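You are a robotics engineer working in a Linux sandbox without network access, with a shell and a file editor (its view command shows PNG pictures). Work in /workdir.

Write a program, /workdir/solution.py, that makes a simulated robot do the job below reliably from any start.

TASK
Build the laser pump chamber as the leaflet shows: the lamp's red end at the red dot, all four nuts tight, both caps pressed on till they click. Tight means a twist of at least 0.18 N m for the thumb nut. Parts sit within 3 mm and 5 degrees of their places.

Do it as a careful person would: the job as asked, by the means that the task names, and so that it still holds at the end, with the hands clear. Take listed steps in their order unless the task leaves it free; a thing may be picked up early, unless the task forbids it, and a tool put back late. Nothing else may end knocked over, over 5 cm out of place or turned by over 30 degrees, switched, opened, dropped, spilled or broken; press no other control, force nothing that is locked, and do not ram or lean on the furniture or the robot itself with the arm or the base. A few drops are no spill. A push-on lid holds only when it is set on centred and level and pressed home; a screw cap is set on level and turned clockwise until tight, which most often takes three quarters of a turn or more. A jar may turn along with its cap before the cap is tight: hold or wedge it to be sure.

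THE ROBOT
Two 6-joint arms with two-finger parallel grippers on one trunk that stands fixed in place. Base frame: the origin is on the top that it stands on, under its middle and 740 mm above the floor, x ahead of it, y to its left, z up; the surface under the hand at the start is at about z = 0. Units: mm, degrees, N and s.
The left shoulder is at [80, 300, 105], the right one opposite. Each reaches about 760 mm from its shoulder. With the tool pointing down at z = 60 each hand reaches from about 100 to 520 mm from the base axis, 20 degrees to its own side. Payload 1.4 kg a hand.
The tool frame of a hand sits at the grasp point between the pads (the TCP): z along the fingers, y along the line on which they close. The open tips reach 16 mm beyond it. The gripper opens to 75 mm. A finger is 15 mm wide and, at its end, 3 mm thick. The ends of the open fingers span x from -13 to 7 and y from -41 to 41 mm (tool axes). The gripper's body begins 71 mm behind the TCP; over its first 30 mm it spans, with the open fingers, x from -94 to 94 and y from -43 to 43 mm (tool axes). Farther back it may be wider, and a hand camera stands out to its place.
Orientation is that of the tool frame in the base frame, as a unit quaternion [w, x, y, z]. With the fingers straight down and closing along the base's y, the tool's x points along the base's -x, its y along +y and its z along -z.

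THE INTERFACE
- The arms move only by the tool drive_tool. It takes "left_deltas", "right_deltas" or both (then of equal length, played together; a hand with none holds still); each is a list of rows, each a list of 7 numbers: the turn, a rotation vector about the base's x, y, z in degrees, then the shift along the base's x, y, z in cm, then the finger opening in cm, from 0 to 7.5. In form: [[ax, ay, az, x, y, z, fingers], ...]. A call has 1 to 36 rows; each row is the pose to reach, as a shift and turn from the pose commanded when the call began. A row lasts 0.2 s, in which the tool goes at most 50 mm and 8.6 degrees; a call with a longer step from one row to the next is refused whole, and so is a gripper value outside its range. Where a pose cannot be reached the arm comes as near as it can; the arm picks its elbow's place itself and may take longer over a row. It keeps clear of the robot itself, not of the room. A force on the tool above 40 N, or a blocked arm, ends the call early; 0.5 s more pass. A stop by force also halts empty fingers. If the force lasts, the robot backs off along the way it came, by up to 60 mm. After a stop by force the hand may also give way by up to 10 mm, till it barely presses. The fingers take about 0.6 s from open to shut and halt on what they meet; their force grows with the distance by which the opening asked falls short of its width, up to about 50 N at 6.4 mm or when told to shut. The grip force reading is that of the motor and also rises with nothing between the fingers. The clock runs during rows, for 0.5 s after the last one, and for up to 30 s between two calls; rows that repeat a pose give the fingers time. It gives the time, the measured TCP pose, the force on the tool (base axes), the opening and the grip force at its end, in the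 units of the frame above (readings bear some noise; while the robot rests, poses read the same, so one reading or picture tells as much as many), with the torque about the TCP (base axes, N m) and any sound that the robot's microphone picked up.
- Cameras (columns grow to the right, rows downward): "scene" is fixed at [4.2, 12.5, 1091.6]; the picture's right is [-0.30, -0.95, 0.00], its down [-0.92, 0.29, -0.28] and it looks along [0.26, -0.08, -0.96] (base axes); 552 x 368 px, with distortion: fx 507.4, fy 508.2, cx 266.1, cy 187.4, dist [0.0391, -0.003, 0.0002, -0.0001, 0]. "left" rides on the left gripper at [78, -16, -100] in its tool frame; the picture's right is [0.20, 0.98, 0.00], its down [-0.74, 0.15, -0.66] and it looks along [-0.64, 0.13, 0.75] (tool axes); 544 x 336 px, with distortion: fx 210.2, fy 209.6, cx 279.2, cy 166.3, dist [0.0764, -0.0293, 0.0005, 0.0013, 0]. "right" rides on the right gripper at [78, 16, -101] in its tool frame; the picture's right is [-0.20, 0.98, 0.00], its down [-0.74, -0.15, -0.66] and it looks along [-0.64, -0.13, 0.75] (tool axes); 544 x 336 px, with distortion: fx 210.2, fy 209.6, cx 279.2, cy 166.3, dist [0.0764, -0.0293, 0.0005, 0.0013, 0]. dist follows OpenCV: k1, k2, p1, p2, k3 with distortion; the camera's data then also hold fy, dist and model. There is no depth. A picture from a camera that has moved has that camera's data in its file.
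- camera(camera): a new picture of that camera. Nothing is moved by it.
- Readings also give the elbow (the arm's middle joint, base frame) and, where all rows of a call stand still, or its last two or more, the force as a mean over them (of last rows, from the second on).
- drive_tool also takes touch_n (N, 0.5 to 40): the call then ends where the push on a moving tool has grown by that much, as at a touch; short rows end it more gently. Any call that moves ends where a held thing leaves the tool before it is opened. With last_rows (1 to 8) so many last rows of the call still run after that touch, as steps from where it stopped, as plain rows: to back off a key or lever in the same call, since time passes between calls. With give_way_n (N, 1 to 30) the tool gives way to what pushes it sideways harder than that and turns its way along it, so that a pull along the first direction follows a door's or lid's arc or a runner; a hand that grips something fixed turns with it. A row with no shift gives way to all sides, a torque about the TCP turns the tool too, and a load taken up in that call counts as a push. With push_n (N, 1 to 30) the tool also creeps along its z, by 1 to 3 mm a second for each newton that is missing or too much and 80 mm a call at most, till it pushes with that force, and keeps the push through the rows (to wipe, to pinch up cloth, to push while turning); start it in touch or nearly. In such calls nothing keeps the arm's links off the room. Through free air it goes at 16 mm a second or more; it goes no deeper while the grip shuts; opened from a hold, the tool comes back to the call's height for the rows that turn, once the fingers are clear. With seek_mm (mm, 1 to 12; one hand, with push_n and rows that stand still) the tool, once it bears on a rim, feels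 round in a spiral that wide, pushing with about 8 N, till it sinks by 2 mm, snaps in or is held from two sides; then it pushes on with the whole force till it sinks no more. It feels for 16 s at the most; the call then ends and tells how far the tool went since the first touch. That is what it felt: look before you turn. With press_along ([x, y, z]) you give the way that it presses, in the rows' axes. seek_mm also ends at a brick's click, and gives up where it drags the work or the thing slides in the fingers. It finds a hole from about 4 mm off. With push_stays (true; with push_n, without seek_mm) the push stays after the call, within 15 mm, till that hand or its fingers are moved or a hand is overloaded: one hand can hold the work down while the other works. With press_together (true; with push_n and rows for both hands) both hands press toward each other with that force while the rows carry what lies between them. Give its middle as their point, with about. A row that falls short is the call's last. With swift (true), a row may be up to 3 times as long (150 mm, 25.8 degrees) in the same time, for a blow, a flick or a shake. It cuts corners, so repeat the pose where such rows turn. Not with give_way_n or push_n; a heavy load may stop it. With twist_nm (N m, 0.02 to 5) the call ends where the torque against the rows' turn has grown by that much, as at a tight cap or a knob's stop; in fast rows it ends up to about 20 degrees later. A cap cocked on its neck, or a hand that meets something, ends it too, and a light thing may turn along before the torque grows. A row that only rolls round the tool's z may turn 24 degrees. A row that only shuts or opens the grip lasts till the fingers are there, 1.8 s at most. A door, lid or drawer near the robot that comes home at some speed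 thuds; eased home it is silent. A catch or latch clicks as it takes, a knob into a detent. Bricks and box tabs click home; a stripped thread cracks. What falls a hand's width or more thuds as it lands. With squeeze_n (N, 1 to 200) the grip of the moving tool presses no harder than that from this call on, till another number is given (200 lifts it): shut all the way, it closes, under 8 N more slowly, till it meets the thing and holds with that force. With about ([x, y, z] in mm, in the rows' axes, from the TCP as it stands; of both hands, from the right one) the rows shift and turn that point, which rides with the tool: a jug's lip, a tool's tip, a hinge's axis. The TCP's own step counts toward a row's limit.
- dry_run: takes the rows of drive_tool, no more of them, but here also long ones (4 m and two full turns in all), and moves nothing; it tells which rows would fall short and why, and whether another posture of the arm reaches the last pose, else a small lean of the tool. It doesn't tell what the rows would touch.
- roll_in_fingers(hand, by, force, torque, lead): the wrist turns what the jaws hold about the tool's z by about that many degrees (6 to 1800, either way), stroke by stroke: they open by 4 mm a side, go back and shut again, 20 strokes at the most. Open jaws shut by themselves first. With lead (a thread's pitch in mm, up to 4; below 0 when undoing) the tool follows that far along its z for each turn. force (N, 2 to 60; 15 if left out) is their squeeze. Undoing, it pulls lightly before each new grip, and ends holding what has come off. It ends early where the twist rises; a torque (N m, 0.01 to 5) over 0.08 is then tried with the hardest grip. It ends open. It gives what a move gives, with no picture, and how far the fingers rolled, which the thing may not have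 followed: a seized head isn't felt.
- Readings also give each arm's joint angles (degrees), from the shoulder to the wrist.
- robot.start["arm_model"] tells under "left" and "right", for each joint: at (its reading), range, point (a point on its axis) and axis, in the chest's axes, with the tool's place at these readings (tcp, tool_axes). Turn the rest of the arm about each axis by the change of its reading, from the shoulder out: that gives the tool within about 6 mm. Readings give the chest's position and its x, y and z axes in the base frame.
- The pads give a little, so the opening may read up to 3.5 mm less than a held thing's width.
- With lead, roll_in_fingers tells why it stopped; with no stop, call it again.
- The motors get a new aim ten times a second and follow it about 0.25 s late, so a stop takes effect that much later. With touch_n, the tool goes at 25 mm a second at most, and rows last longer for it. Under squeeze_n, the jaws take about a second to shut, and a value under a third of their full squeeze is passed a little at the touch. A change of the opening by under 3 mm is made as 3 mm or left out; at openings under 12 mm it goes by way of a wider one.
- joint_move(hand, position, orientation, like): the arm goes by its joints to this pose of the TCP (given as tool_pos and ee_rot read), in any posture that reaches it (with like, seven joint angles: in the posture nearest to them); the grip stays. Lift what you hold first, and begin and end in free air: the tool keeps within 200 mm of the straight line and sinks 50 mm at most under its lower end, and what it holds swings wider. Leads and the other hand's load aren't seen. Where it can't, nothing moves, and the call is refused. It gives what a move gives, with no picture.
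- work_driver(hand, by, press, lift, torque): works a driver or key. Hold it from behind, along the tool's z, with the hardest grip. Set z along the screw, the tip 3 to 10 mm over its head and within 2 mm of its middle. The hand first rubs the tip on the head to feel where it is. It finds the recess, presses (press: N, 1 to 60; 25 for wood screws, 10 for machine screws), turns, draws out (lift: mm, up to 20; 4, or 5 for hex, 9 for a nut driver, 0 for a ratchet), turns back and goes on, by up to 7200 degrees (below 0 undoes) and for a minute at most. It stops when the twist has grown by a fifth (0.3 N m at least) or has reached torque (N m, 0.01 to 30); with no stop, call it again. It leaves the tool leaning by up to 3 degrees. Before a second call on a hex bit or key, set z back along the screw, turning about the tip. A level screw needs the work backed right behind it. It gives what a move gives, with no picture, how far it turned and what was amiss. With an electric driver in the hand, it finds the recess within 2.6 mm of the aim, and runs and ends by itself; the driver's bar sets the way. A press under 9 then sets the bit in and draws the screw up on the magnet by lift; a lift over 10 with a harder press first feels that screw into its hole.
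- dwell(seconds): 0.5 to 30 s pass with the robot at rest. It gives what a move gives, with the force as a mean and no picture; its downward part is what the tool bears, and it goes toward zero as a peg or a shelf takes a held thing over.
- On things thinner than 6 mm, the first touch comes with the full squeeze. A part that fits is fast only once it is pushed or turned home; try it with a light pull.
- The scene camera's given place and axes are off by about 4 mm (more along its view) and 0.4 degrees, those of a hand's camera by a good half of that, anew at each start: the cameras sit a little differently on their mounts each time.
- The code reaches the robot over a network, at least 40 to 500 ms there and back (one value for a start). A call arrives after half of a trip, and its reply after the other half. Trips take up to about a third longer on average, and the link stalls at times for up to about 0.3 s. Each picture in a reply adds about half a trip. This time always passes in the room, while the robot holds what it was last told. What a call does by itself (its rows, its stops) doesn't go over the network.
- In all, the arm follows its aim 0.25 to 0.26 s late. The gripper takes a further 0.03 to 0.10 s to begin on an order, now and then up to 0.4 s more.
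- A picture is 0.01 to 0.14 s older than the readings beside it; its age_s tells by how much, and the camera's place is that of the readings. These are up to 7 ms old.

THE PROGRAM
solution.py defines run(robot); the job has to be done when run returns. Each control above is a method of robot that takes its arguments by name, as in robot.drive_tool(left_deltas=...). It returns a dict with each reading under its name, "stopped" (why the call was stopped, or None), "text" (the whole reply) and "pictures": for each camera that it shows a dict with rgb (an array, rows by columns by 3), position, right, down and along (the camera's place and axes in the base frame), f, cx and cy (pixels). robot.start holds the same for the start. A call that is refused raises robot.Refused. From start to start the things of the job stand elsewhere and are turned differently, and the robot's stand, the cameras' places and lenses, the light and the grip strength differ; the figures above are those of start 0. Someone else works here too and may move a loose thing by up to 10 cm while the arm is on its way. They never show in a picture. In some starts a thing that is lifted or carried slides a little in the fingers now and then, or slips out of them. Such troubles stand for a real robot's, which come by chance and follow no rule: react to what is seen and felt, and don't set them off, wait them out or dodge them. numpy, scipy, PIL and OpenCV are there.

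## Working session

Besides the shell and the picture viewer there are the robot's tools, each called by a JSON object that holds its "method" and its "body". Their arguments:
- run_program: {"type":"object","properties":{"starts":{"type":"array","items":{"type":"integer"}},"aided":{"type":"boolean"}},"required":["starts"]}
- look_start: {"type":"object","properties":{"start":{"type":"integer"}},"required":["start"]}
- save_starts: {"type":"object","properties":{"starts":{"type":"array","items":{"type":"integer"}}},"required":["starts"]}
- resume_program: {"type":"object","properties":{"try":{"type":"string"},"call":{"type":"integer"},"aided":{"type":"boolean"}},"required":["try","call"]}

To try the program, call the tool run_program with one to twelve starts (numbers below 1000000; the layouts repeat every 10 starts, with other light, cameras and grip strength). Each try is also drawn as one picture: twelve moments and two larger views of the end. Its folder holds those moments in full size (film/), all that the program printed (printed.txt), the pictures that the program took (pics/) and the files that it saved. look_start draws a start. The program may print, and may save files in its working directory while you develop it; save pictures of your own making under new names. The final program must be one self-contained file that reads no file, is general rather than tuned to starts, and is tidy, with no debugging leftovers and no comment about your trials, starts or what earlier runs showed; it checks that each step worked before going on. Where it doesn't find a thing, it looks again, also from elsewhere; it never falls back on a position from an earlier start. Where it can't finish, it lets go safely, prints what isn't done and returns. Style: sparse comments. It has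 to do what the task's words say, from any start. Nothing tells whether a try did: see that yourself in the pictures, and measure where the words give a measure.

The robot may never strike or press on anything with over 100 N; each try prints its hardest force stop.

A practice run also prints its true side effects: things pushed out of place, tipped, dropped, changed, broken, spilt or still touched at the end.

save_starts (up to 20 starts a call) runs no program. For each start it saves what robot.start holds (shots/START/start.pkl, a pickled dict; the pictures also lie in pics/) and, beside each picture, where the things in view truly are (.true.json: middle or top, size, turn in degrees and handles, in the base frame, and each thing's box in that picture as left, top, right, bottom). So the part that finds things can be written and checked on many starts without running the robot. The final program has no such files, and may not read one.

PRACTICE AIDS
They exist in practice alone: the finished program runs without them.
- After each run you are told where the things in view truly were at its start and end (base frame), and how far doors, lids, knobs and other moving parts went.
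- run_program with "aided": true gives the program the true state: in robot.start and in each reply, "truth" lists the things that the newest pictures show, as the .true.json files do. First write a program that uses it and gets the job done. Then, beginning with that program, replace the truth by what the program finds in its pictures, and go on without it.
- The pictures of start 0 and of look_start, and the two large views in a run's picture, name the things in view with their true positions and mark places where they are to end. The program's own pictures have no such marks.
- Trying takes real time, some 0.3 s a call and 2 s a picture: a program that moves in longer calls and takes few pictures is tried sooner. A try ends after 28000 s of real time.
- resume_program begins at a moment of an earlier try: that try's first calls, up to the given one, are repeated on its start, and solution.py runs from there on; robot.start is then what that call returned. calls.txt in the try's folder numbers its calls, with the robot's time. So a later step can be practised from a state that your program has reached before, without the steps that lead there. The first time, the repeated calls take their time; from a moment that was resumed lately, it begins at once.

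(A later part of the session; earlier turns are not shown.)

```bash
cd /workdir && cat dev/p5_world.py
```

```text
# ---------------------------------------------------------------- the table

class Seat:
    """A place in the assembly, in the base's frame; found is where its part was last seen."""

    def __init__(self, kind, x, y, z, name=''):
        self.kind, self.local, self.found, self.fast = kind, at(x, y, z), None, False
        self.name = f'{name} {kind.name}'.strip()

    def miss(self, local):
        return offset(self.kind.align(self.local, local), local)

    def holds(self, local, roughly=False):
        miss = self.miss(local)
        miss[2] = max(miss[2], -0.4 * miss[2])  # a part cannot lie too low, but may seem to
        return (np.abs(miss) < ([6.4, 6.4, 7.7, 9, 9, 9] if roughly else [2.9, 2.9, 2.2, 3.2, 2.2, 4])).all()

    def finish(self):
        """A part that is home lies level and at its proper height."""
        self.found, self.fast = nudge(self.found, -self.miss(self.found) * [0, 0, 1, 1, 1, 0]), True


class Table:
    """Where the base, the loose parts and the obstacles are."""

    def __init__(self):
        self.base, self.leaflet, self.rests, self.floating = None, None, [], True
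        self.sightings, self.fallen = [], set()  # (quality, kind, pose); kinds
        sides = (('right', -54), ('left', 54))
        self.seats = [Seat(SADDLE, 0, y, 0, side) for side, y in sides]
        self.seats += [Seat(FLAT, 0, 0, 0), Seat(ROD, 13, 0, 23.5), Seat(LAMP, -13, 0, 23.5), Seat(ARCH, 0, 0, 10)]
        self.seats += [Seat(CLAMP, 0, y, 24, side) for side, y in sides] + [Seat(COVER, 0, 0, 42)]
        self.seats += [Seat(NUT, x, y, 50, f"{'far' if x > 0 else 'near'} {'left' if y > 0 else 'right'}") for x, y in STUDS]
        self.seats += [Seat(kind, *SPOTS[colour]) for colour, kind in CAPS.items()]

    def assembly(self, base=None):
        base = self.base if base is None else base
        return [(BASE, base)] + [(s.kind.shape, base @ s.found) for s in self.seats if s.found is not None]

    def wall_room(self, poses, points):
        """How far the points stay from the wall on the right, for each of the poses."""
        return (poses[:, 1, :3] @ points.T).min(1) + poses[:, 1, 3] - self.base[1, 3] + WALL

    def wanted(self):
        return collections.Counter(seat.kind for seat in self.seats if seat.found is None)

    def loose(self):
        """The best sightings that fit together, no more of a kind than are still to be built in."""
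        chosen, wanted = [], self.wanted()
        for _, kind, pose in sorted(self.sightings, key=lambda s: -s[0]):
            if wanted[kind] and not any(overlap(kind, pose, *other) for other in chosen):
                chosen.append((kind, pose))
                wanted[kind] -= 1
        return chosen

    def poses(self, kind):
        return [pose for k, pose in self.loose() if k is kind]

    def neighbours(self, kind, pose):
        def gap(part):
            return cdist(apply(pose, kind.points), apply(part[1], part[0].points)).min()
        return sorted((part for part in self.loose() if part[1] is not pose and gap(part) < 25), key=gap)

    def forget(self, kind, pose):
        self.sightings = [s for s in self.sightings if not overlap(kind, pose, *s[1:])]

    def claim(self, seat):
        """Counts a loose part that lies at the seat as built in."""
        for pose in self.poses(seat.kind):
            local = seat.kind.align(inv(self.base) @ pose, seat.local)
            if seat.holds(local, roughly=True):
                self.forget(seat.kind, pose)
                seat.found = local

    def find_base(self, arm, view):
        """Finds the base from scratch by its blue and its orange disc."""
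        fits = []
        for blue, orange in itertools.product(view.blobs('blue', PLATE), view.blobs('orange', PLATE)):
            d = blue - orange
            if abs(norm(d) - 214) < 30 and d[1] > 0:
                guess = at(*(blue + orange) / 2, math.degrees(math.atan2(-d[0], d[1]))) @ at(-30, 0)
                x, share = best_fit([view], lambda x: [(BASE, nudge(guess, x), True)], [6, 6, 6, 3.5, 3.5, 3], 40,
                                    (12, 8, 5, 3, 2, 2))
                fits.append((share, nudge(guess, x)))
        share, seen = max(fits, key=lambda f: f[0], default=(0, None))
        if share > 0.5:
            if self.base is None:
                self.base = at(*seen[:2, 3], PLATE, yaw_of(seen))
            self.learn(arm, view, seen)
        return share > 0.5

    def learn(self, arm, view, seen):
        in_tool = arm.mount @ inv(view.pose) @ seen
        self.base = arm.learn(view.q, in_tool, self.base, 100 if self.floating else 1e-3)
        tool = arm.actual([view.q])[0][0]
        view.pose = tool @ arm.mount
        return tool @ in_tool

    def sight_base(self, arm, view, slack=1.0, extra=()):
        """Improves the arm's model from the base, if that is in view. Returns the base as seen."""
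        hiding = [(shape, m, False) for shape, m in extra]
        if arm.kind:
            hiding.append((arm.kind.shape, view.pose @ inv(arm.mount) @ arm.held, False))

        def items(x):
            return [(shape, m @ at(x[6], x[7], 0, x[8]) if shape is COVER.shape else m, shape in (BASE, COVER.shape))
                    for shape, m in self.assembly(nudge(self.base, x))] + hiding
        if sum(len(o[1]) for o in view.outlines(items(np.zeros(9)))) < 70 or view.distance(self.base) > 300:
            return None
        sigma = np.r_[slack * np.array([2, 2, 2, 0.6, 0.6, 0.5]), 0.4, 0.4, 0.3]
        x, share = best_fit([view], items, sigma, 5, enough=0.6)
        if share < 0.6 or norm(x) > 3: note('base', share, x)
        return self.learn(arm, view, nudge(self.base, x)) if share > 0.45 else None

    def find_leaflet(self, views):
        """Finds the foot of the leaflet, which leans backwards behind the base."""
        maps = np.array([view.from_above(view.colours['grey'] | view.colours['white'], 0) for view in views])
        white = (maps > 0.7).sum(0) > (maps < 0.1).sum(0)
        x, y = self.base[:2, 3]
        white &= (GRID[..., 0] > x + 130) & (np.abs(GRID[..., 1] - y) < 300)
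        rows = np.flatnonzero(white.sum(1) * CELL > 200)
        if len(rows) > 3:
            x, y = GRID[rows[0], 0, 0] - 190, np.percentile(GRID[rows[3], white[rows[3]], 1], (2, 98)).mean()
        self.leaflet = np.array([(x + 190 + 0.75 * z, y + side, z) for z in (0, 18, 250) for side in (-218, 218)])

    def masked(self, view, things):
        """The view without these things, the wall and the leaflet; what stands before their pale foot is kept."""
        view, y = copy.copy(view), self.base[1, 3] - WALL
        wall = [corners((x, y, 0), (x + 50, y + 20, 100)) for x in range(50, 650, 50)]
        foot, sheet = (view.silhouette(pieces, np.eye(4)) for pieces in (wall + [self.leaflet[:4]], [self.leaflet[2:]]))
        pale = cv2.erode((view.colours['white'] | view.colours['grey']).astype(np.uint8), None) > 0
        view.free = view.free & ~sheet & ~(foot & pale)
        for shape, m in things:
            view.hide(shape, m)
        return view

    def scan(self, view):
        """Takes up the loose parts that a picture shows, and drops the sightings that it belies."""
        view, found = self.masked(view, self.assembly()), []

        def rated(kind, guess, tries):
            pose, share = fit_part([view], kind, guess, [5, 5, 1.5, 0.3, 0.3, 6], tries=tries)
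            return share * np.prod(view.filling(kind, pose)), pose
        for kind, count in self.wanted().items():
            for lie in kind.lies if kind in self.fallen else kind.lies[:1]:
                for guess in view.search(kind, lie, 3 if count == 1 else 8):
                    quality, pose = rated(kind, guess, 1)
                    if kind.axis == 1 and quality > 0.12:
                        quality, pose = rated(kind, pose, 5)
                    if quality > 0.27:
                        found.append((quality * min(1, 270 / view.distance(pose)), kind, pose))
        fresh = []
        for quality, kind, pose in sorted(found, key=lambda f: -f[0] * len(f[1].points) ** 0.15):
            if view.filling(kind, pose)[0] > 0.4:
                fresh.append((quality, kind, pose))
                view.hide(kind.shape, pose)
        for sighting in self.sightings:
            seen, right = view.filling(*sighting[1:])
            if seen < 0.6 or right > 0.3 or view.distance(sighting[2]) > 350:
                fresh.append(sighting)
        self.sightings = fresh

    @staticmethod
    def colour_fits(views, kind, lie, spot, heights, count=8):
        """Poses near spot, tilted from lie, that put a part's colours where the pictures have them."""
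        lie, heights = at(*-apply(lie, kind.middle)) @ lie, cv2.erode(heights, None, iterations=3)
        body = np.vstack([(points + np.roll(points, i, 0)) / 2 for _, points in kind.shape.solids for i in (0, 1, 2)])
        patches = [(colour, cloud([box], 14)) for colour, box in kind.patches_at(lie)]
        homes = np.r_[spot, 40, 0, 0, 0] + RANDOM.uniform(-1, 1, (count, 1, 6)) * [60, 60, 0, 0, 0, 0]
        x = homes + RANDOM.uniform(-1, 1, (count, 600, 6)) * [50, 50, 40, 20, 20, 180]
        for spread in np.geomspace(14, 1, 16):
            poses = np.tile(np.eye(4), (x.size // 6, 1, 1))
            poses[:, :3, :3] = Rotation.from_euler('xyz', x[..., 3:].reshape(-1, 3), degrees=True).as_matrix()
            poses[:, :3, 3] = x[..., :3].reshape(-1, 3)
            poses = poses @ lie
            cost = np.abs(x[..., 3:5]).sum(2).ravel() / 400 + np.maximum(0, -5 - headroom(heights, poses, body)) / 90
            for view, (colour, points) in itertools.product(views, patches):
                gap = view.strays(colour, points @ poses[:, :3, :3].swapaxes(1, 2) + poses[:, None, :3, 3])
                cost += np.nan_to_num(gap / (gap + spread), nan=0.4).mean(1) * (1 if colour == patches[0][0] else 0.5)
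            order = cost.reshape(count, -1).argsort(1)
            x = np.take_along_axis(x, order[:, :15, None], 1).repeat(10, 1)
            x[:, 1:] += 0.7 * spread * RANDOM.normal(size=(count, 149, 6))
        return poses.reshape(count, -1, 4, 4)[range(count), order[:, 0]]

    def find_fallen(self, views, kind, where):
        """Takes up a part that may lie anyhow and on anything, near where it was last. Returns its pose."""
        things, spot, heights = self.assembly(), apply(where, kind.middle)[:2], self.heights((kind, where))
        alike = [(k.shape, m) for k, m in self.loose() if k.patches[0][0] == kind.patches[0][0] and m is not where]
        views = [self.masked(view, alike + [thing for thing in things if thing[0] is kind.shape]) for view in views]
        around = np.linalg.norm(np.mgrid[0:800, -600:600].T - spot, axis=2).T < 50
        levels = [z for z, _ in collections.Counter(heights[around].round()).most_common(3) if z > 0]
        level = [guess for view in views[-3:] for lie in kind.lies for z in [0] + levels
                 for guess in view.search(kind, raised(lie, z), 2)]
        level += [raised(self.base @ seat.local, z) for seat in self.seats if seat.kind is kind and seat.found is None
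                  for z in (0, 5, *kind.catches)]

        def judged(guess, sigma, weight):
            pose, share = fit_part(views, kind, guess, sigma, things, 1, reaches=(9, 6, 4, 3, 2))
            seen, right = np.transpose([view.filling(kind, pose) for view in views])
            quality = share * math.sqrt(np.average(right, weights=seen + 1e-6))
            items = [(kind.shape, pose, True)] + [(shape, m, False) for shape, m in things]
            points = sum(len(outline[1]) for view in views for outline in view.outlines(items))
            local = apply(inv(self.base) @ pose, kind.shape.corners)
            sunk = -(local[:, 2] + PLATE * (np.abs(local[:, :2]) > (50, 120)).any(1)).min(initial=0)
            weight *= (seen.max() > 0.5 and sunk < 5) / (1 + sunk ** 2 / 50)
            return weight * quality ** 2 * math.sqrt(points), quality, pose

        def best(found, count):
            return sorted(found, key=lambda f: -f[0])[:count]
        found = best([judged(guess, [5, 5, 1.5, 0.7, 0.7, 6], 1) for guess in level if norm(guess[:2, 3] - spot) < 130], 3)
        note('fallen', len(level), levels, [fmt((s, q, m[:3, 3], tilt(m))) for s, q, m in found])
        tilted = [guess for lie in kind.lies[kind.axis == 1:]
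                  for guess in self.colour_fits(views, kind, lie, spot, heights)]
        found += best([judged(guess, [4, 4, 4, 6, 6, 5], 0.8) for guess in tilted + [where]], 3)
        note('  colour', [fmt((s, q, m[:3, 3], tilt(m))) for s, q, m in found[-3:]])
        for lap, count in enumerate((6, 2, 6, 3, 6, 3, 6, 3, 2)):
            if lap > 1 and best(found, 1)[0][1] > 0.5:
                break
            for _, _, pose in best(found, count) * (12 // count):
                pivot = apply(pose, kind.patches[0][1].mean(0))
                shaken = at(*pivot) @ twist(RANDOM.normal(size=6) * [1, 1, 2, 5, 5, 2]) @ at(*-pivot) @ pose
                found.append(judged(shaken, [5, 5, 5, 8, 8, 6], 0.8))
        note('  loose', [fmt((s, q, m[:3, 3], tilt(m))) for s, q, m in best(found[6:], 3)])
        score, quality, pose = best(found, 1)[0]
        if kind.axis == 1:
            pose = kind.align(pose, at(0, 0, 0, yaw_of(pose)))
        if score > 0 and quality > 0.33:
            self.forget(kind, pose)
            self.sightings.append((1 + quality, kind, pose))
        return pose

    def heights(self, without=None, floor=0.0):
        """A map of what stands on the table, in millimetre cells."""
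        x, y = np.ogrid[0:800, -600:600]
        (foot, right, _), (_, left, _) = self.leaflet[:2]
        top = np.where((y > right) & (y < left), np.maximum(floor, 1.33 * (x - foot)), floor).astype(np.float32)
        for shape, m in self.assembly() + self.rests + [(kind.shape, m) for kind, m in self.loose()]:
            if without and shape is without[0].shape and norm(offset(m, without[1])[:3]) < 5:
                continue
            for _, points in shape.solids:
                points = apply(m, points)
                lo, hi = np.clip([points[:, :2].min(0), points[:, :2].max(0) + 2] + MAP_ORIGIN, 0, top.shape).astype(int)
                patch = np.zeros(hi - lo, np.float32)
                hull = cv2.convexHull((8 * (points[:, :2] + MAP_ORIGIN - lo)[:, ::-1]).astype(np.int32))
                if patch.size:
                    cv2.fillConvexPoly(patch, hull, points[:, 2].max(), shift=3)
                    np.maximum(top[lo[0]:hi[0], lo[1]:hi[1]], patch, out=top[lo[0]:hi[0], lo[1]:hi[1]])
        return top


MAP_ORIGIN = np.array([0, 600])
WALL = 445


def overlap(kind_a, a, kind_b, b):
    between = (apply(b, kind_b.middle) - apply(a, kind_a.middle)) * [1, 1, 0]
    return any((np.abs(between @ m[:3, :3]) < kind.size / 2 + 4).all() for kind, m in ((kind_a, a), (kind_b, b)))


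def widened(heights, by):
    return cv2.dilate(heights, cv2.getStructuringElement(cv2.MORPH_ELLIPSE, (2 * by + 1,) * 2))


def headroom(heights, poses, points):
    """How far the lowest of the points stands over the map, for each of the poses."""
    world = points @ poses[:, :3, :3].transpose(0, 2, 1) + poses[:, None, :3, 3]
    cells = np.clip((world[..., :2] + MAP_ORIGIN).round(), 0, np.array(heights.shape) - 1).astype(int)
    return (world[..., 2] - heights[cells[..., 0], cells[..., 1]]).min(1)
```

```bash
cd /workdir && cat dev/p1_geom.py
```

```text
"""Assembles the laser pump chamber with two arms, guided by their hand cameras.

Every part has an edge model that is fitted to the pictures. The base plate serves as the
reference from which the errors of the arms' own pose readings are learnt.
"""
import collections
import contextlib
import copy
import functools
import itertools
import math

import cv2
import numpy as np
from scipy.optimize import least_squares
from scipy.spatial import ConvexHull
from scipy.spatial.distance import cdist
from scipy.spatial.transform import Rotation

UP = np.array([0.0, 0.0, 1.0])
DOWN = np.diag([-1.0, 1.0, -1.0, 1.0])
RANDOM = np.random.default_rng(0)


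# ---------------------------------------------------------------- frames

def frame(rot=np.eye(3), pos=(0, 0, 0)):
    m = np.eye(4)
    m[:3, :3], m[:3, 3] = rot, pos
    return m


def turn(degrees):
    return cv2.Rodrigues(np.radians(np.asarray(degrees, float)))[0]


def angles(rot):
    return Rotation.from_matrix(rot).as_rotvec(degrees=True)


def twist(x):
    return frame(turn(x[3:6]), x[:3])


def at(x, y, z=0.0, yaw=0.0):
    return twist([x, y, z, 0, 0, yaw])


def nudge(m, x):
    """Shifts a frame by x[:3] and turns it about its own origin by x[3:], in the outer axes."""
    return frame(turn(x[3:6]) @ m[:3, :3], m[:3, 3] + x[:3])


def offset(a, b):
    """The nudge that takes frame a to frame b."""
    return np.concatenate([b[..., :3, 3] - a[..., :3, 3],
                           angles(b[..., :3, :3] @ a[..., :3, :3].swapaxes(-1, -2))], -1)


def raised(m, dz):
    return at(0, 0, dz) @ m


def tilt(m):
    return math.degrees(math.acos(np.clip(m[2, 2], -1, 1)))


def inv(m):
    return frame(m[:3, :3].T, -m[:3, :3].T @ m[:3, 3])


def apply(m, points):
    return np.asarray(points, float) @ m[:3, :3].T + m[:3, 3]


def unit(v):
    v = np.asarray(v, float)
    return v / np.maximum(np.linalg.norm(v, axis=-1, keepdims=True), 1e-9)


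def norm(v):
    return float(np.linalg.norm(v))


def yaw_of(m):
    return math.degrees(math.atan2(-m[0, 1], m[1, 1]))


def corners(lo, hi):
    return np.array(list(itertools.product(*zip(lo, hi))), float)


def tool_pose(x, y, z, yaw=0.0, pitch=0.0):
    """Fingers down; yaw 0 closes along y, and pitch swings the tips away from the camera."""
    return at(x, y, z, yaw) @ twist([0, 0, 0, 0, -pitch, 0]) @ DOWN


def fingertips(yaw, lean):
    """The tool pose that has the lowest edge of the fingertips at the origin."""
    return tool_pose(0, 0, 5.5 * abs(math.sin(math.radians(lean))), yaw, lean) @ at(0, 0, -16)


def over(tool, height):
    """Backs a tool pose off upwards, square to the line on which the fingers close."""
    return at(*height * unit(UP - tool[:3, 1] * tool[2, 1])) @ tool


def drawn_back(tool, by):
    """Draws a tool pose back along the fingers, but nearly level if one finger lies under the other."""
    return at(*-by * unit(tool[:3, 2] * [1, 1, 1 - 0.9 * abs(tool[2, 1])])) @ tool


# ---------------------------------------------------------------- shapes

class Shape:
    """Sampled edges for fitting, and convex solids for occlusion and clearance."""

    def __init__(self, step=3.0):
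        self.step = step
        self.samples = np.zeros((0, 12))  # point, tangent, normals of the two faces
        self.tubes, self.solids = [], []
        self.corners = np.zeros((0, 3))

    def line(self, a, b, n1, n2, trim=1.0):
        a, b = np.array(a, float), np.array(b, float)
        length = norm(b - a)
        if length > 2 * trim + 0.2:
            n = max(1, round(length / self.step))
            ts = (trim + (length - 2 * trim) * (np.arange(n) + 0.5) / n) / length
            self.samples = np.vstack([self.samples] + [np.r_[a + (b - a) * t, unit(b - a), n1, n2] for t in ts])
        return self

    def ring(self, centre, radius, n, axis=UP, rim=False):
        spokes = self.spokes(axis, n)
        rows = [np.r_[centre + radius * e, np.cross(axis, e), axis, e if rim else axis] for e in spokes]
        self.samples = np.vstack([self.samples] + rows)
        return self

    def girdle(self, z, radius, n):
        """A ring that shows on its near side alone."""
        rows = [np.r_[z * UP + radius * e, np.cross(UP, e), e, e] for e in self.spokes(UP, n)]
        self.samples = np.vstack([self.samples] + rows)
        return self

    @staticmethod
    def spokes(axis, n):
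        u = unit(np.cross(axis, [0.3, 0.5, 0.81]))
        t = np.arange(n) * 2 * math.pi / n
        return np.outer(np.cos(t), u) + np.outer(np.sin(t), np.cross(axis, u))

    def solid(self, points):
        points = np.array(points, float)
        self.solids.append((np.unique(ConvexHull(points).equations.round(4), axis=0), points))
        self.corners = np.vstack([self.corners, points])
        return self

    def block(self, lo, hi):
        return self.solid(corners(lo, hi))

    def cylinder(self, a, b, radius, ends=(True, True), n=20, opaque=True):
        a, b = np.array(a, float), np.array(b, float)
        axis = unit(b - a)
        for end, sign, shown in zip((a, b), (-1, 1), ends):
            if shown:
                self.ring(end, radius, n, sign * axis, rim=True)
        self.tubes.append((a + axis, b - axis, radius, max(2, round(norm(b - a) / self.step))))
        if opaque:
            self.solid([end + radius * e for end in (a, b) for e in self.spokes(axis, 12)])
        return self

    def prism(self, profile, half, smooth=()):
        """Edges of an (x, z) profile, given anticlockwise, drawn out along y."""
        points = np.array([(x, 0, z) for x, z in profile], float)
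        along = unit(np.roll(points, -1, 0) - points)
        normals = np.c_[along[:, 2], np.zeros(len(points)), -along[:, 0]]
        y = np.array([0, 1.0, 0])
        for i, p in enumerate(points):
            j = (i + 1) % len(points)
            if i not in smooth:
                self.line(p - half * y, p + half * y, normals[i - 1], normals[i])
            for s in (-1, 1):
                self.line(p + s * half * y, points[j] + s * half * y, normals[i], s * y,
                          0 if i in smooth or j in smooth else 1)
        return self

    def box(self, x, y, z0, z1):
        return self.prism([(-x, z0), (x, z0), (x, z1), (-x, z1)], y).block((-x, -y, z0), (x, y, z1))

    def edges(self, eye):
        """Points and tangents of the edges that can be seen from eye."""
        s = self.samples
        to_eye = unit(eye - s[:, :3])
        less, more = np.sort([(to_eye * s[:, 6:9]).sum(1), (to_eye * s[:, 9:]).sum(1)], 0)
        s = s[(more > 0) & ((less < 0) | (less > 0.12))]  # of a face seen edge-on, the outline alone shows
        points, tangents = [s[:, :3]], [s[:, 3:6]]
        for a, b, radius, n in self.tubes:
            axis = unit(b - a)
            out = eye - a - axis * ((eye - a) @ axis)
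            k = radius / max(norm(out), 1e-6)
            for side in (-1, 1) if k < 0.9 else ():
                rim = radius * (unit(out) * k + side * np.cross(axis, unit(out)) * math.sqrt(1 - k * k))
                points.append(a + rim + np.outer((np.arange(n) + 0.5) / n, b - a))
                tangents.append(np.tile(axis, (n, 1)))
        points, tangents = np.vstack(points), np.vstack(tangents)
        seen = ~self.hides(eye, points, -0.35)
        return points[seen], tangents[seen]

    def hides(self, eye, points, grow):
        hidden = np.zeros(len(points), bool)
        for planes, _ in self.solids:
            rate = (points - eye) @ planes[:, :3].T
            t = (grow - planes[:, :3] @ eye - planes[:, 3]) / np.where(np.abs(rate) < 1e-9, 1e-9, rate)
            enter, leave = np.where(rate < 0, t, 0).max(1), np.where(rate >= 0, t, 1).min(1)
            hidden |= np.maximum(enter, 0) < np.minimum(leave, 1)
        return hidden


# Base frame: the middle of the plate's top. Parts stand on their origin; tubes lie through theirs.
PLATE, STUD_TOP, THREAD_FOOT, PORT_TOP = 20.2, 59.2, 46.6, 14.0
STUDS = [(36, -54), (-36, 54), (36, 54), (-36, -54)]
SPOTS = {'blue': (30, 107, 0), 'orange': (30, -107, 0), 'red': (-13, -107, 0)}


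def base_shape():
    s = Shape(4).block((-54.5, -124.5, -PLATE), (54.5, 124.5, -1.25))
    for e in (-1, 1):
        s.line((54.5 * e, -124.5, -1.25), (54.5 * e, 124.5, -1.25), (e, 0, 0), UP)
        s.line((-54.5, 124.5 * e, -1.25), (54.5, 124.5 * e, -1.25), (0, e, 0), UP)
        s.ring((30, 107 * e, 0), 13.85, 28).ring((44, 85 * e, 0), 1.65, 8)
        s.cylinder((30, 107 * e, 0), (30, 107 * e, 13.8), 3.9, (False, True), 12)
    for x, y in STUDS:
        s.cylinder((x, y, 0), (x, y, STUD_TOP - 1), 2.95, (False, False))
        s.ring((x, y, STUD_TOP), 1.9, 10, rim=True)
    return s.ring(SPOTS['red'], 7.87, 24)


def bar_shape(height, notched_top):
    level, sign = (height, -1) if notched_top else (0, 1)
    notches = [(c - 6.5 * math.cos(t), level + sign * 6.5 * math.sin(t))
               for c in (-13, 13) for t in np.linspace(0, math.pi, 7)]
    if notched_top:
        profile, first = [(-46, 0), (46, 0), (46, height)] + notches[::-1] + [(-46, height)], 4
    else:
        profile, first = [(-46, 0)] + notches + [(46, 0), (46, height), (-46, height)], 2
    s = Shape(2.5).prism(profile, 9, [first + i + j for i in (0, 7) for j in range(5)])
    s.block((-46, -9, 0 if notched_top else 6.5), (46, 9, height - 6.5 if notched_top else height))
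    for a, b in ((-46, -19.5), (-6.5, 6.5), (19.5, 46)):
        s.block((a, -9, 0), (b, 9, height))
    for x in (-36, 36):
        s.ring((x, 0, height), 3.5, 14).ring((x, 0, 0), 3.5, 14, -UP)
    return s


def cover_shape():
    s = Shape(3).box(48, 66, 0, 7.8).box(6.6, 21.6, 7.8, 25.3)
    for x, y in STUDS:
        s.ring((x, y, 7.8), 3.7, 14)
    for e in (-1, 1):
        label = [(22 * e, -30.1, 7.8), (34.1 * e, -30.1, 7.8), (34.1 * e, 30.1, 7.8), (22 * e, 30.1, 7.8)]
        for i in range(4):
            s.line(label[i - 1], label[i], UP, UP)
    return s


def flat_shape():
    trough = [(20.7 * t, 8.7 + 5.4 * t * t) for t in np.linspace(1, -1, 7)]
    s = Shape(3).prism([(-27, 0), (27, 0), (27, 10), (20.7, 10)] + trough + [(-20.7, 10), (-27, 10)], 44, range(5, 10))
    for e in (-1, 1):
        s.block((20.7 * e, -44, 0), (27 * e, 44, 10))
        s.solid([(x * e, y, z) for x, z in ((0, 0), (0, 8.2), (20.7, 13), (20.7, 0)) for y in (-44, 44)])
    return s


def arch_shape():
    inner = [(-21.4, 0), (-21.4, 14), (-18.4, 21.2), (-11.3, 24.2)]
    outer = [(27, 0), (27, 26.7), (23.6, 30.4)]
    profile = inner + [(-x, z) for x, z in inner[::-1]] + outer + [(-x, z) for x, z in outer[::-1]]
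    s = Shape(3).prism(profile, 43.7, range(1, 7))
    s.solid([(x * e, y, z) for e in (-1, 1) for x, z in [(27, 24.2)] + outer[1:] for y in (-44, 44)])
    return s.block((21.4, -44, 0), (27, 44, 24.2)).block((-21.4, -44, 0), (-27, 44, 24.2))


def tube_shape(half, core):
    s = Shape(5)
    for e in (-1, 1):
        s.cylinder((0, 64.7 * e, 0), (0, half * e, 0), 8.45, n=36)
        s.cylinder((0, 42.6 * e, 0), (0, 64.7 * e, 0), 5.95, (True, False), 36)
    return s.cylinder((0, -42.6, 0), (0, 42.6, 0), core, (False, False))


def nut_shape():
    s = Shape(2).cylinder((0, 0, 4.7), (0, 0, 13.5), 12.85, n=28).cylinder((0, 0, 0), (0, 0, 4.7), 6.5, (False, False))
    s.solid([z * UP + radius * e for z, radius in ((13, 13.2), (15, 12.3)) for e in s.spokes(UP, 12)])
    s.girdle(0, 6.5, 20).girdle(4, 6.5, 20).ring((0, 0, 0), 2.7, 32, -UP)
    return s.ring((0, 0, 15), 12, 28).ring((0, 0, 15), 3.1, 16)


def cap_shape():
    return Shape(2).cylinder((0, 0, 0.2), (0, 0, 21.3), 8.85, n=24).ring((0, 0, 0.2), 5.3, 18, -UP)


def finger_edges(gap):
    """The outline of both fingers as a hand camera sees it while they are wide open."""
    s = Shape(2.5)
    outline = [(6.27, 23.26, -48.98), (6.45, 7.49, -11.45), (6.13, 2.88, 15.8), (6.38, 0.1, 15.78), None,
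               (1.72, 0.26, 16.42), (-4.62, 0.1, 15.94), (-17.46, 0.14, 1.88), (-47.9, 2.2, -31.5)]
    for e in (-1, 1):
        for a, b in zip(outline, outline[1:]):
            if a and b:
                s.line(*((np.array([a, b]) + [0, gap / 2, 0]) * [1, e, 1]), (1, 0, 0), (1, 0, 0), 0.8)
    return s


def hand_solids(gap):
    """Convex pieces of the gripper, in the tool frame."""
    levels = [(16.2, -4.8, 3), (-10, -28.5, 7.5), (-52, -66, 25.5), (-71, -66, 25.5)]
    pieces = [[(x, e * (gap / 2 + y), z) for z, back, thick in pair for x in (back, 6.8) for y in (0, thick)]
              for e in (-1, 1) for pair in zip(levels, levels[1:])]
    pieces.append(corners((-80, -56, -68), (14, 56, -130)))
    return np.array(pieces, float)


def cloud(pieces, spacing):
    """Points all over the faces of six-sided pieces, each given by its corners."""
    points = []
    for piece in np.reshape(pieces, (-1, 2, 2, 2, 3)):
        counts = [2 + int(np.linalg.norm(np.diff(piece, axis=i), axis=-1).max() / spacing) for i in range(3)]
        u, v, w = (g.reshape(-1, 1) for g in np.meshgrid(*(np.linspace(0, 1, n) for n in counts)))
        weights = np.hstack([a * b * c for a in (1 - u, u) for b in (1 - v, v) for c in (1 - w, w)])
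        points.append(weights[(weights == 0).any(1)] @ piece.reshape(8, 3))
    return np.vstack(points)


@functools.lru_cache(None)
def hand_points(gap):
    front = [corners((-94, -56, -67), (14, 56, -70)), corners((14, -42, -72), (104, 42, -75))]
    behind = [corners((-94, -56, -85), (14, 56, -130)), corners((14, -42, -90), (104, 42, -130)),
              corners((-84, -40, -150), (-4, 40, -200))]
    return np.vstack([cloud(hand_solids(gap)[:-1], 6), cloud(front, 7), cloud(behind, 25)])


# ---------------------------------------------------------------- parts

BROAD = 50  # a broader part is turned end over end


class Kind:
    """What is known of a sort of part.

    patches: boxes inside it, each of one colour. grips: where the fingertips go, the hand's yaw and the width.
    catches: heights over its seat at which it may catch. axis: the one that it is round about.
    span: how far from its middle it can be held. depth: how far it has yet to go once it is set on its seat.
    rolls: the turns about its length in which it may come to lie after a fall.
    """

    def __init__(self, name, shape, patches, grips, catches, axis=None, two_way=True, squeeze=45, span=0, depth=0,
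                 rolls=(90, 180)):
        self.name, self.shape, self.grips, self.catches = name, shape, grips, catches
        self.axis, self.squeeze, self.entry, self.span, self.depth = axis, squeeze, catches[0], span, depth
        self.patches = [(colour, corners(lo, hi)) for colour, lo, hi in patches]
        self.spins = [at(0, 0, 0, a) for a in range(0, 360, 15 if axis == 2 else 180 if two_way else 360)]
        self.points = cloud([corners(shape.corners.min(0), shape.corners.max(0))], 8)
        self.middle, self.size = self.points.mean(0), np.ptp(self.points, axis=0)
        lies = [np.eye(4)] + [frame(turn([a, 0, 0])) @ at(0, 0, 0, 90 * (self.size[1] > 30)) for a in rolls]
        self.lies = [at(0, 0, 20)] * (axis == 1) + [raised(m, -apply(m, self.points)[:, 2].min()) for m in lies]

    def is_toppled(self, pose):
        return self.axis != 1 and tilt(pose) > 50

    def patches_at(self, pose):
        if self.axis is not None or not self.is_toppled(pose):
            return self.patches
        up, half = pose[2, :3].round(), self.size / 2 - 1
        return [(self.patches[0][0], self.middle + 0.8 * up * half + corners(-half, half) * (1 - 0.8 * np.abs(up)))]

    def lie_of(self, pose):
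        """The same pose on a level table: the one of its ways to lie that is nearest."""
        return max((lie @ spin for lie in self.lies[self.axis == 1:] for spin in self.spins),
                   key=lambda m: m[2, :3] @ pose[2, :3])

    def handles(self, lie):
        """Frames for the fingertips on a part that lies on the table, best first, and the width along their y."""
        x, y, z = apply(lie, self.middle)
        length, breadth, _ = np.ptp(apply(lie, self.shape.corners), axis=0).round()
        spins = self.spins if abs(lie[2, 2]) > 0.5 else self.spins[:1]
        slides = sorted(set(np.linspace(-self.span, self.span, 7)), key=abs)
        if not self.is_toppled(lie):
            ways = {(point[2] + lie[2, 3], yaw, width) for point, yaw, width in self.grips}
        elif breadth > BROAD:
            ways, slides = [(z - 3, 0, breadth)], [5 - self.span]
        else:
            ways = [(z + 1, 0, breadth)] * (len(spins) <= 2) + [(z - 3, 90, length)] * (self.axis == 2)
        for height, yaw, width in ways:
            yield np.array([at(x, y, height + rise, yaw) @ spin @ at(slide, 0)
                            for rise in (0, 3, 6)[:2 + int(z > 10)] for slide in slides for spin in spins]), width

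    def align(self, pose, like):
        """Of all the frames that describe this pose, the one nearest to another."""
        poses = [pose @ spin for spin in self.spins]
        if self.axis is not None:
            i, j = (self.axis + 1) % 3, (self.axis + 2) % 3
            for k, m in enumerate(poses):
                r = m[:3, :3].T @ like[:3, :3]
                spin = math.degrees(math.atan2(r[j, i] - r[i, j], r[i, i] + r[j, j]))
                poses[k] = m @ frame(turn(spin * np.eye(3)[self.axis]))
        return min(poses, key=lambda m: norm(offset(m, like)[3:]))


SADDLE = Kind('saddle', bar_shape(24, True), [('white', (-45, -8, 20), (45, 8, 24))],
              [((x, 0, 7), 0, 18) for x in (0, -20, 20)], (STUD_TOP, THREAD_FOOT), span=38)
CLAMP = Kind('clamp', bar_shape(18, False), [('black', (-45, -8, 3), (45, 8, 17))],
             [((39, 0, 4), 0, 18), ((37, 0, 4), 0, 18)], (STUD_TOP - 24, THREAD_FOOT - 24), span=38)
FLAT = Kind('flat reflector', flat_shape(), [('gold', (-26, -43, 2), (26, 43, 10))],
            [((0, y, 3.5), 90, 54) for y in (0, 8, 16, -8, -16)], (24,), span=34, rolls=(180,))
ARCH = Kind('arched reflector', arch_shape(), [('gold', (-26, -43, 20), (26, 43, 28))],
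            [((0, y, 14), 90, 54) for y in (0, 8, -8)], (21, 14), span=34)
ROD = Kind('laser rod', tube_shape(76, 3.3),
           [('pink', (-3, -41, 0), (3, 41, 0))] + [('gold', (-7, 66 * e, -2), (7, 75 * e, 2)) for e in (-1, 1)],
           [((0, y, -5), 90, 10) for y in (0, 10, -10)], (8,), axis=1, squeeze=20, span=54, rolls=())
LAMP = Kind('lamp', tube_shape(86, 5),
            [('red', (-7, -85, -2), (7, -66, 2))] + [('grey', (-5, 44 * e, -1), (5, 64 * e, 1)) for e in (-1, 1)],
            [((0, y, -5), 90, 10) for y in (0, 10, -10)], (8,), axis=1, two_way=False, squeeze=20, span=54, rolls=())
COVER = Kind('cover', cover_shape(), [('green', (-47, -65, 2), (47, 65, 8))],
             [((0, 0, 11), 0, 44), ((0, 0, 11), 90, 14)], (STUD_TOP - 42, THREAD_FOOT - 42), rolls=())
NUT = Kind('thumb nut', nut_shape(), [('gold', (-10, -10, 6), (10, 10, 14))], [((0, 0, 3), 0, 26)], (STUD_TOP - 50,),
           axis=2, depth=5)
CAPS = {colour: Kind(colour + ' cap', cap_shape(), [(colour, (-7, -7, 2), (7, 7, 21))], [((0, 0, 6), 0, 18)],
                     (PORT_TOP,), axis=2, depth=4) for colour in ('blue', 'orange')}
BASE = base_shape()
REST = Shape().block((-23, -65, -20), (23, 65, -14)).block((-23, 48, -20), (23, 65, 0)).block((-23, -65, -20), (23, -48, 0))
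```

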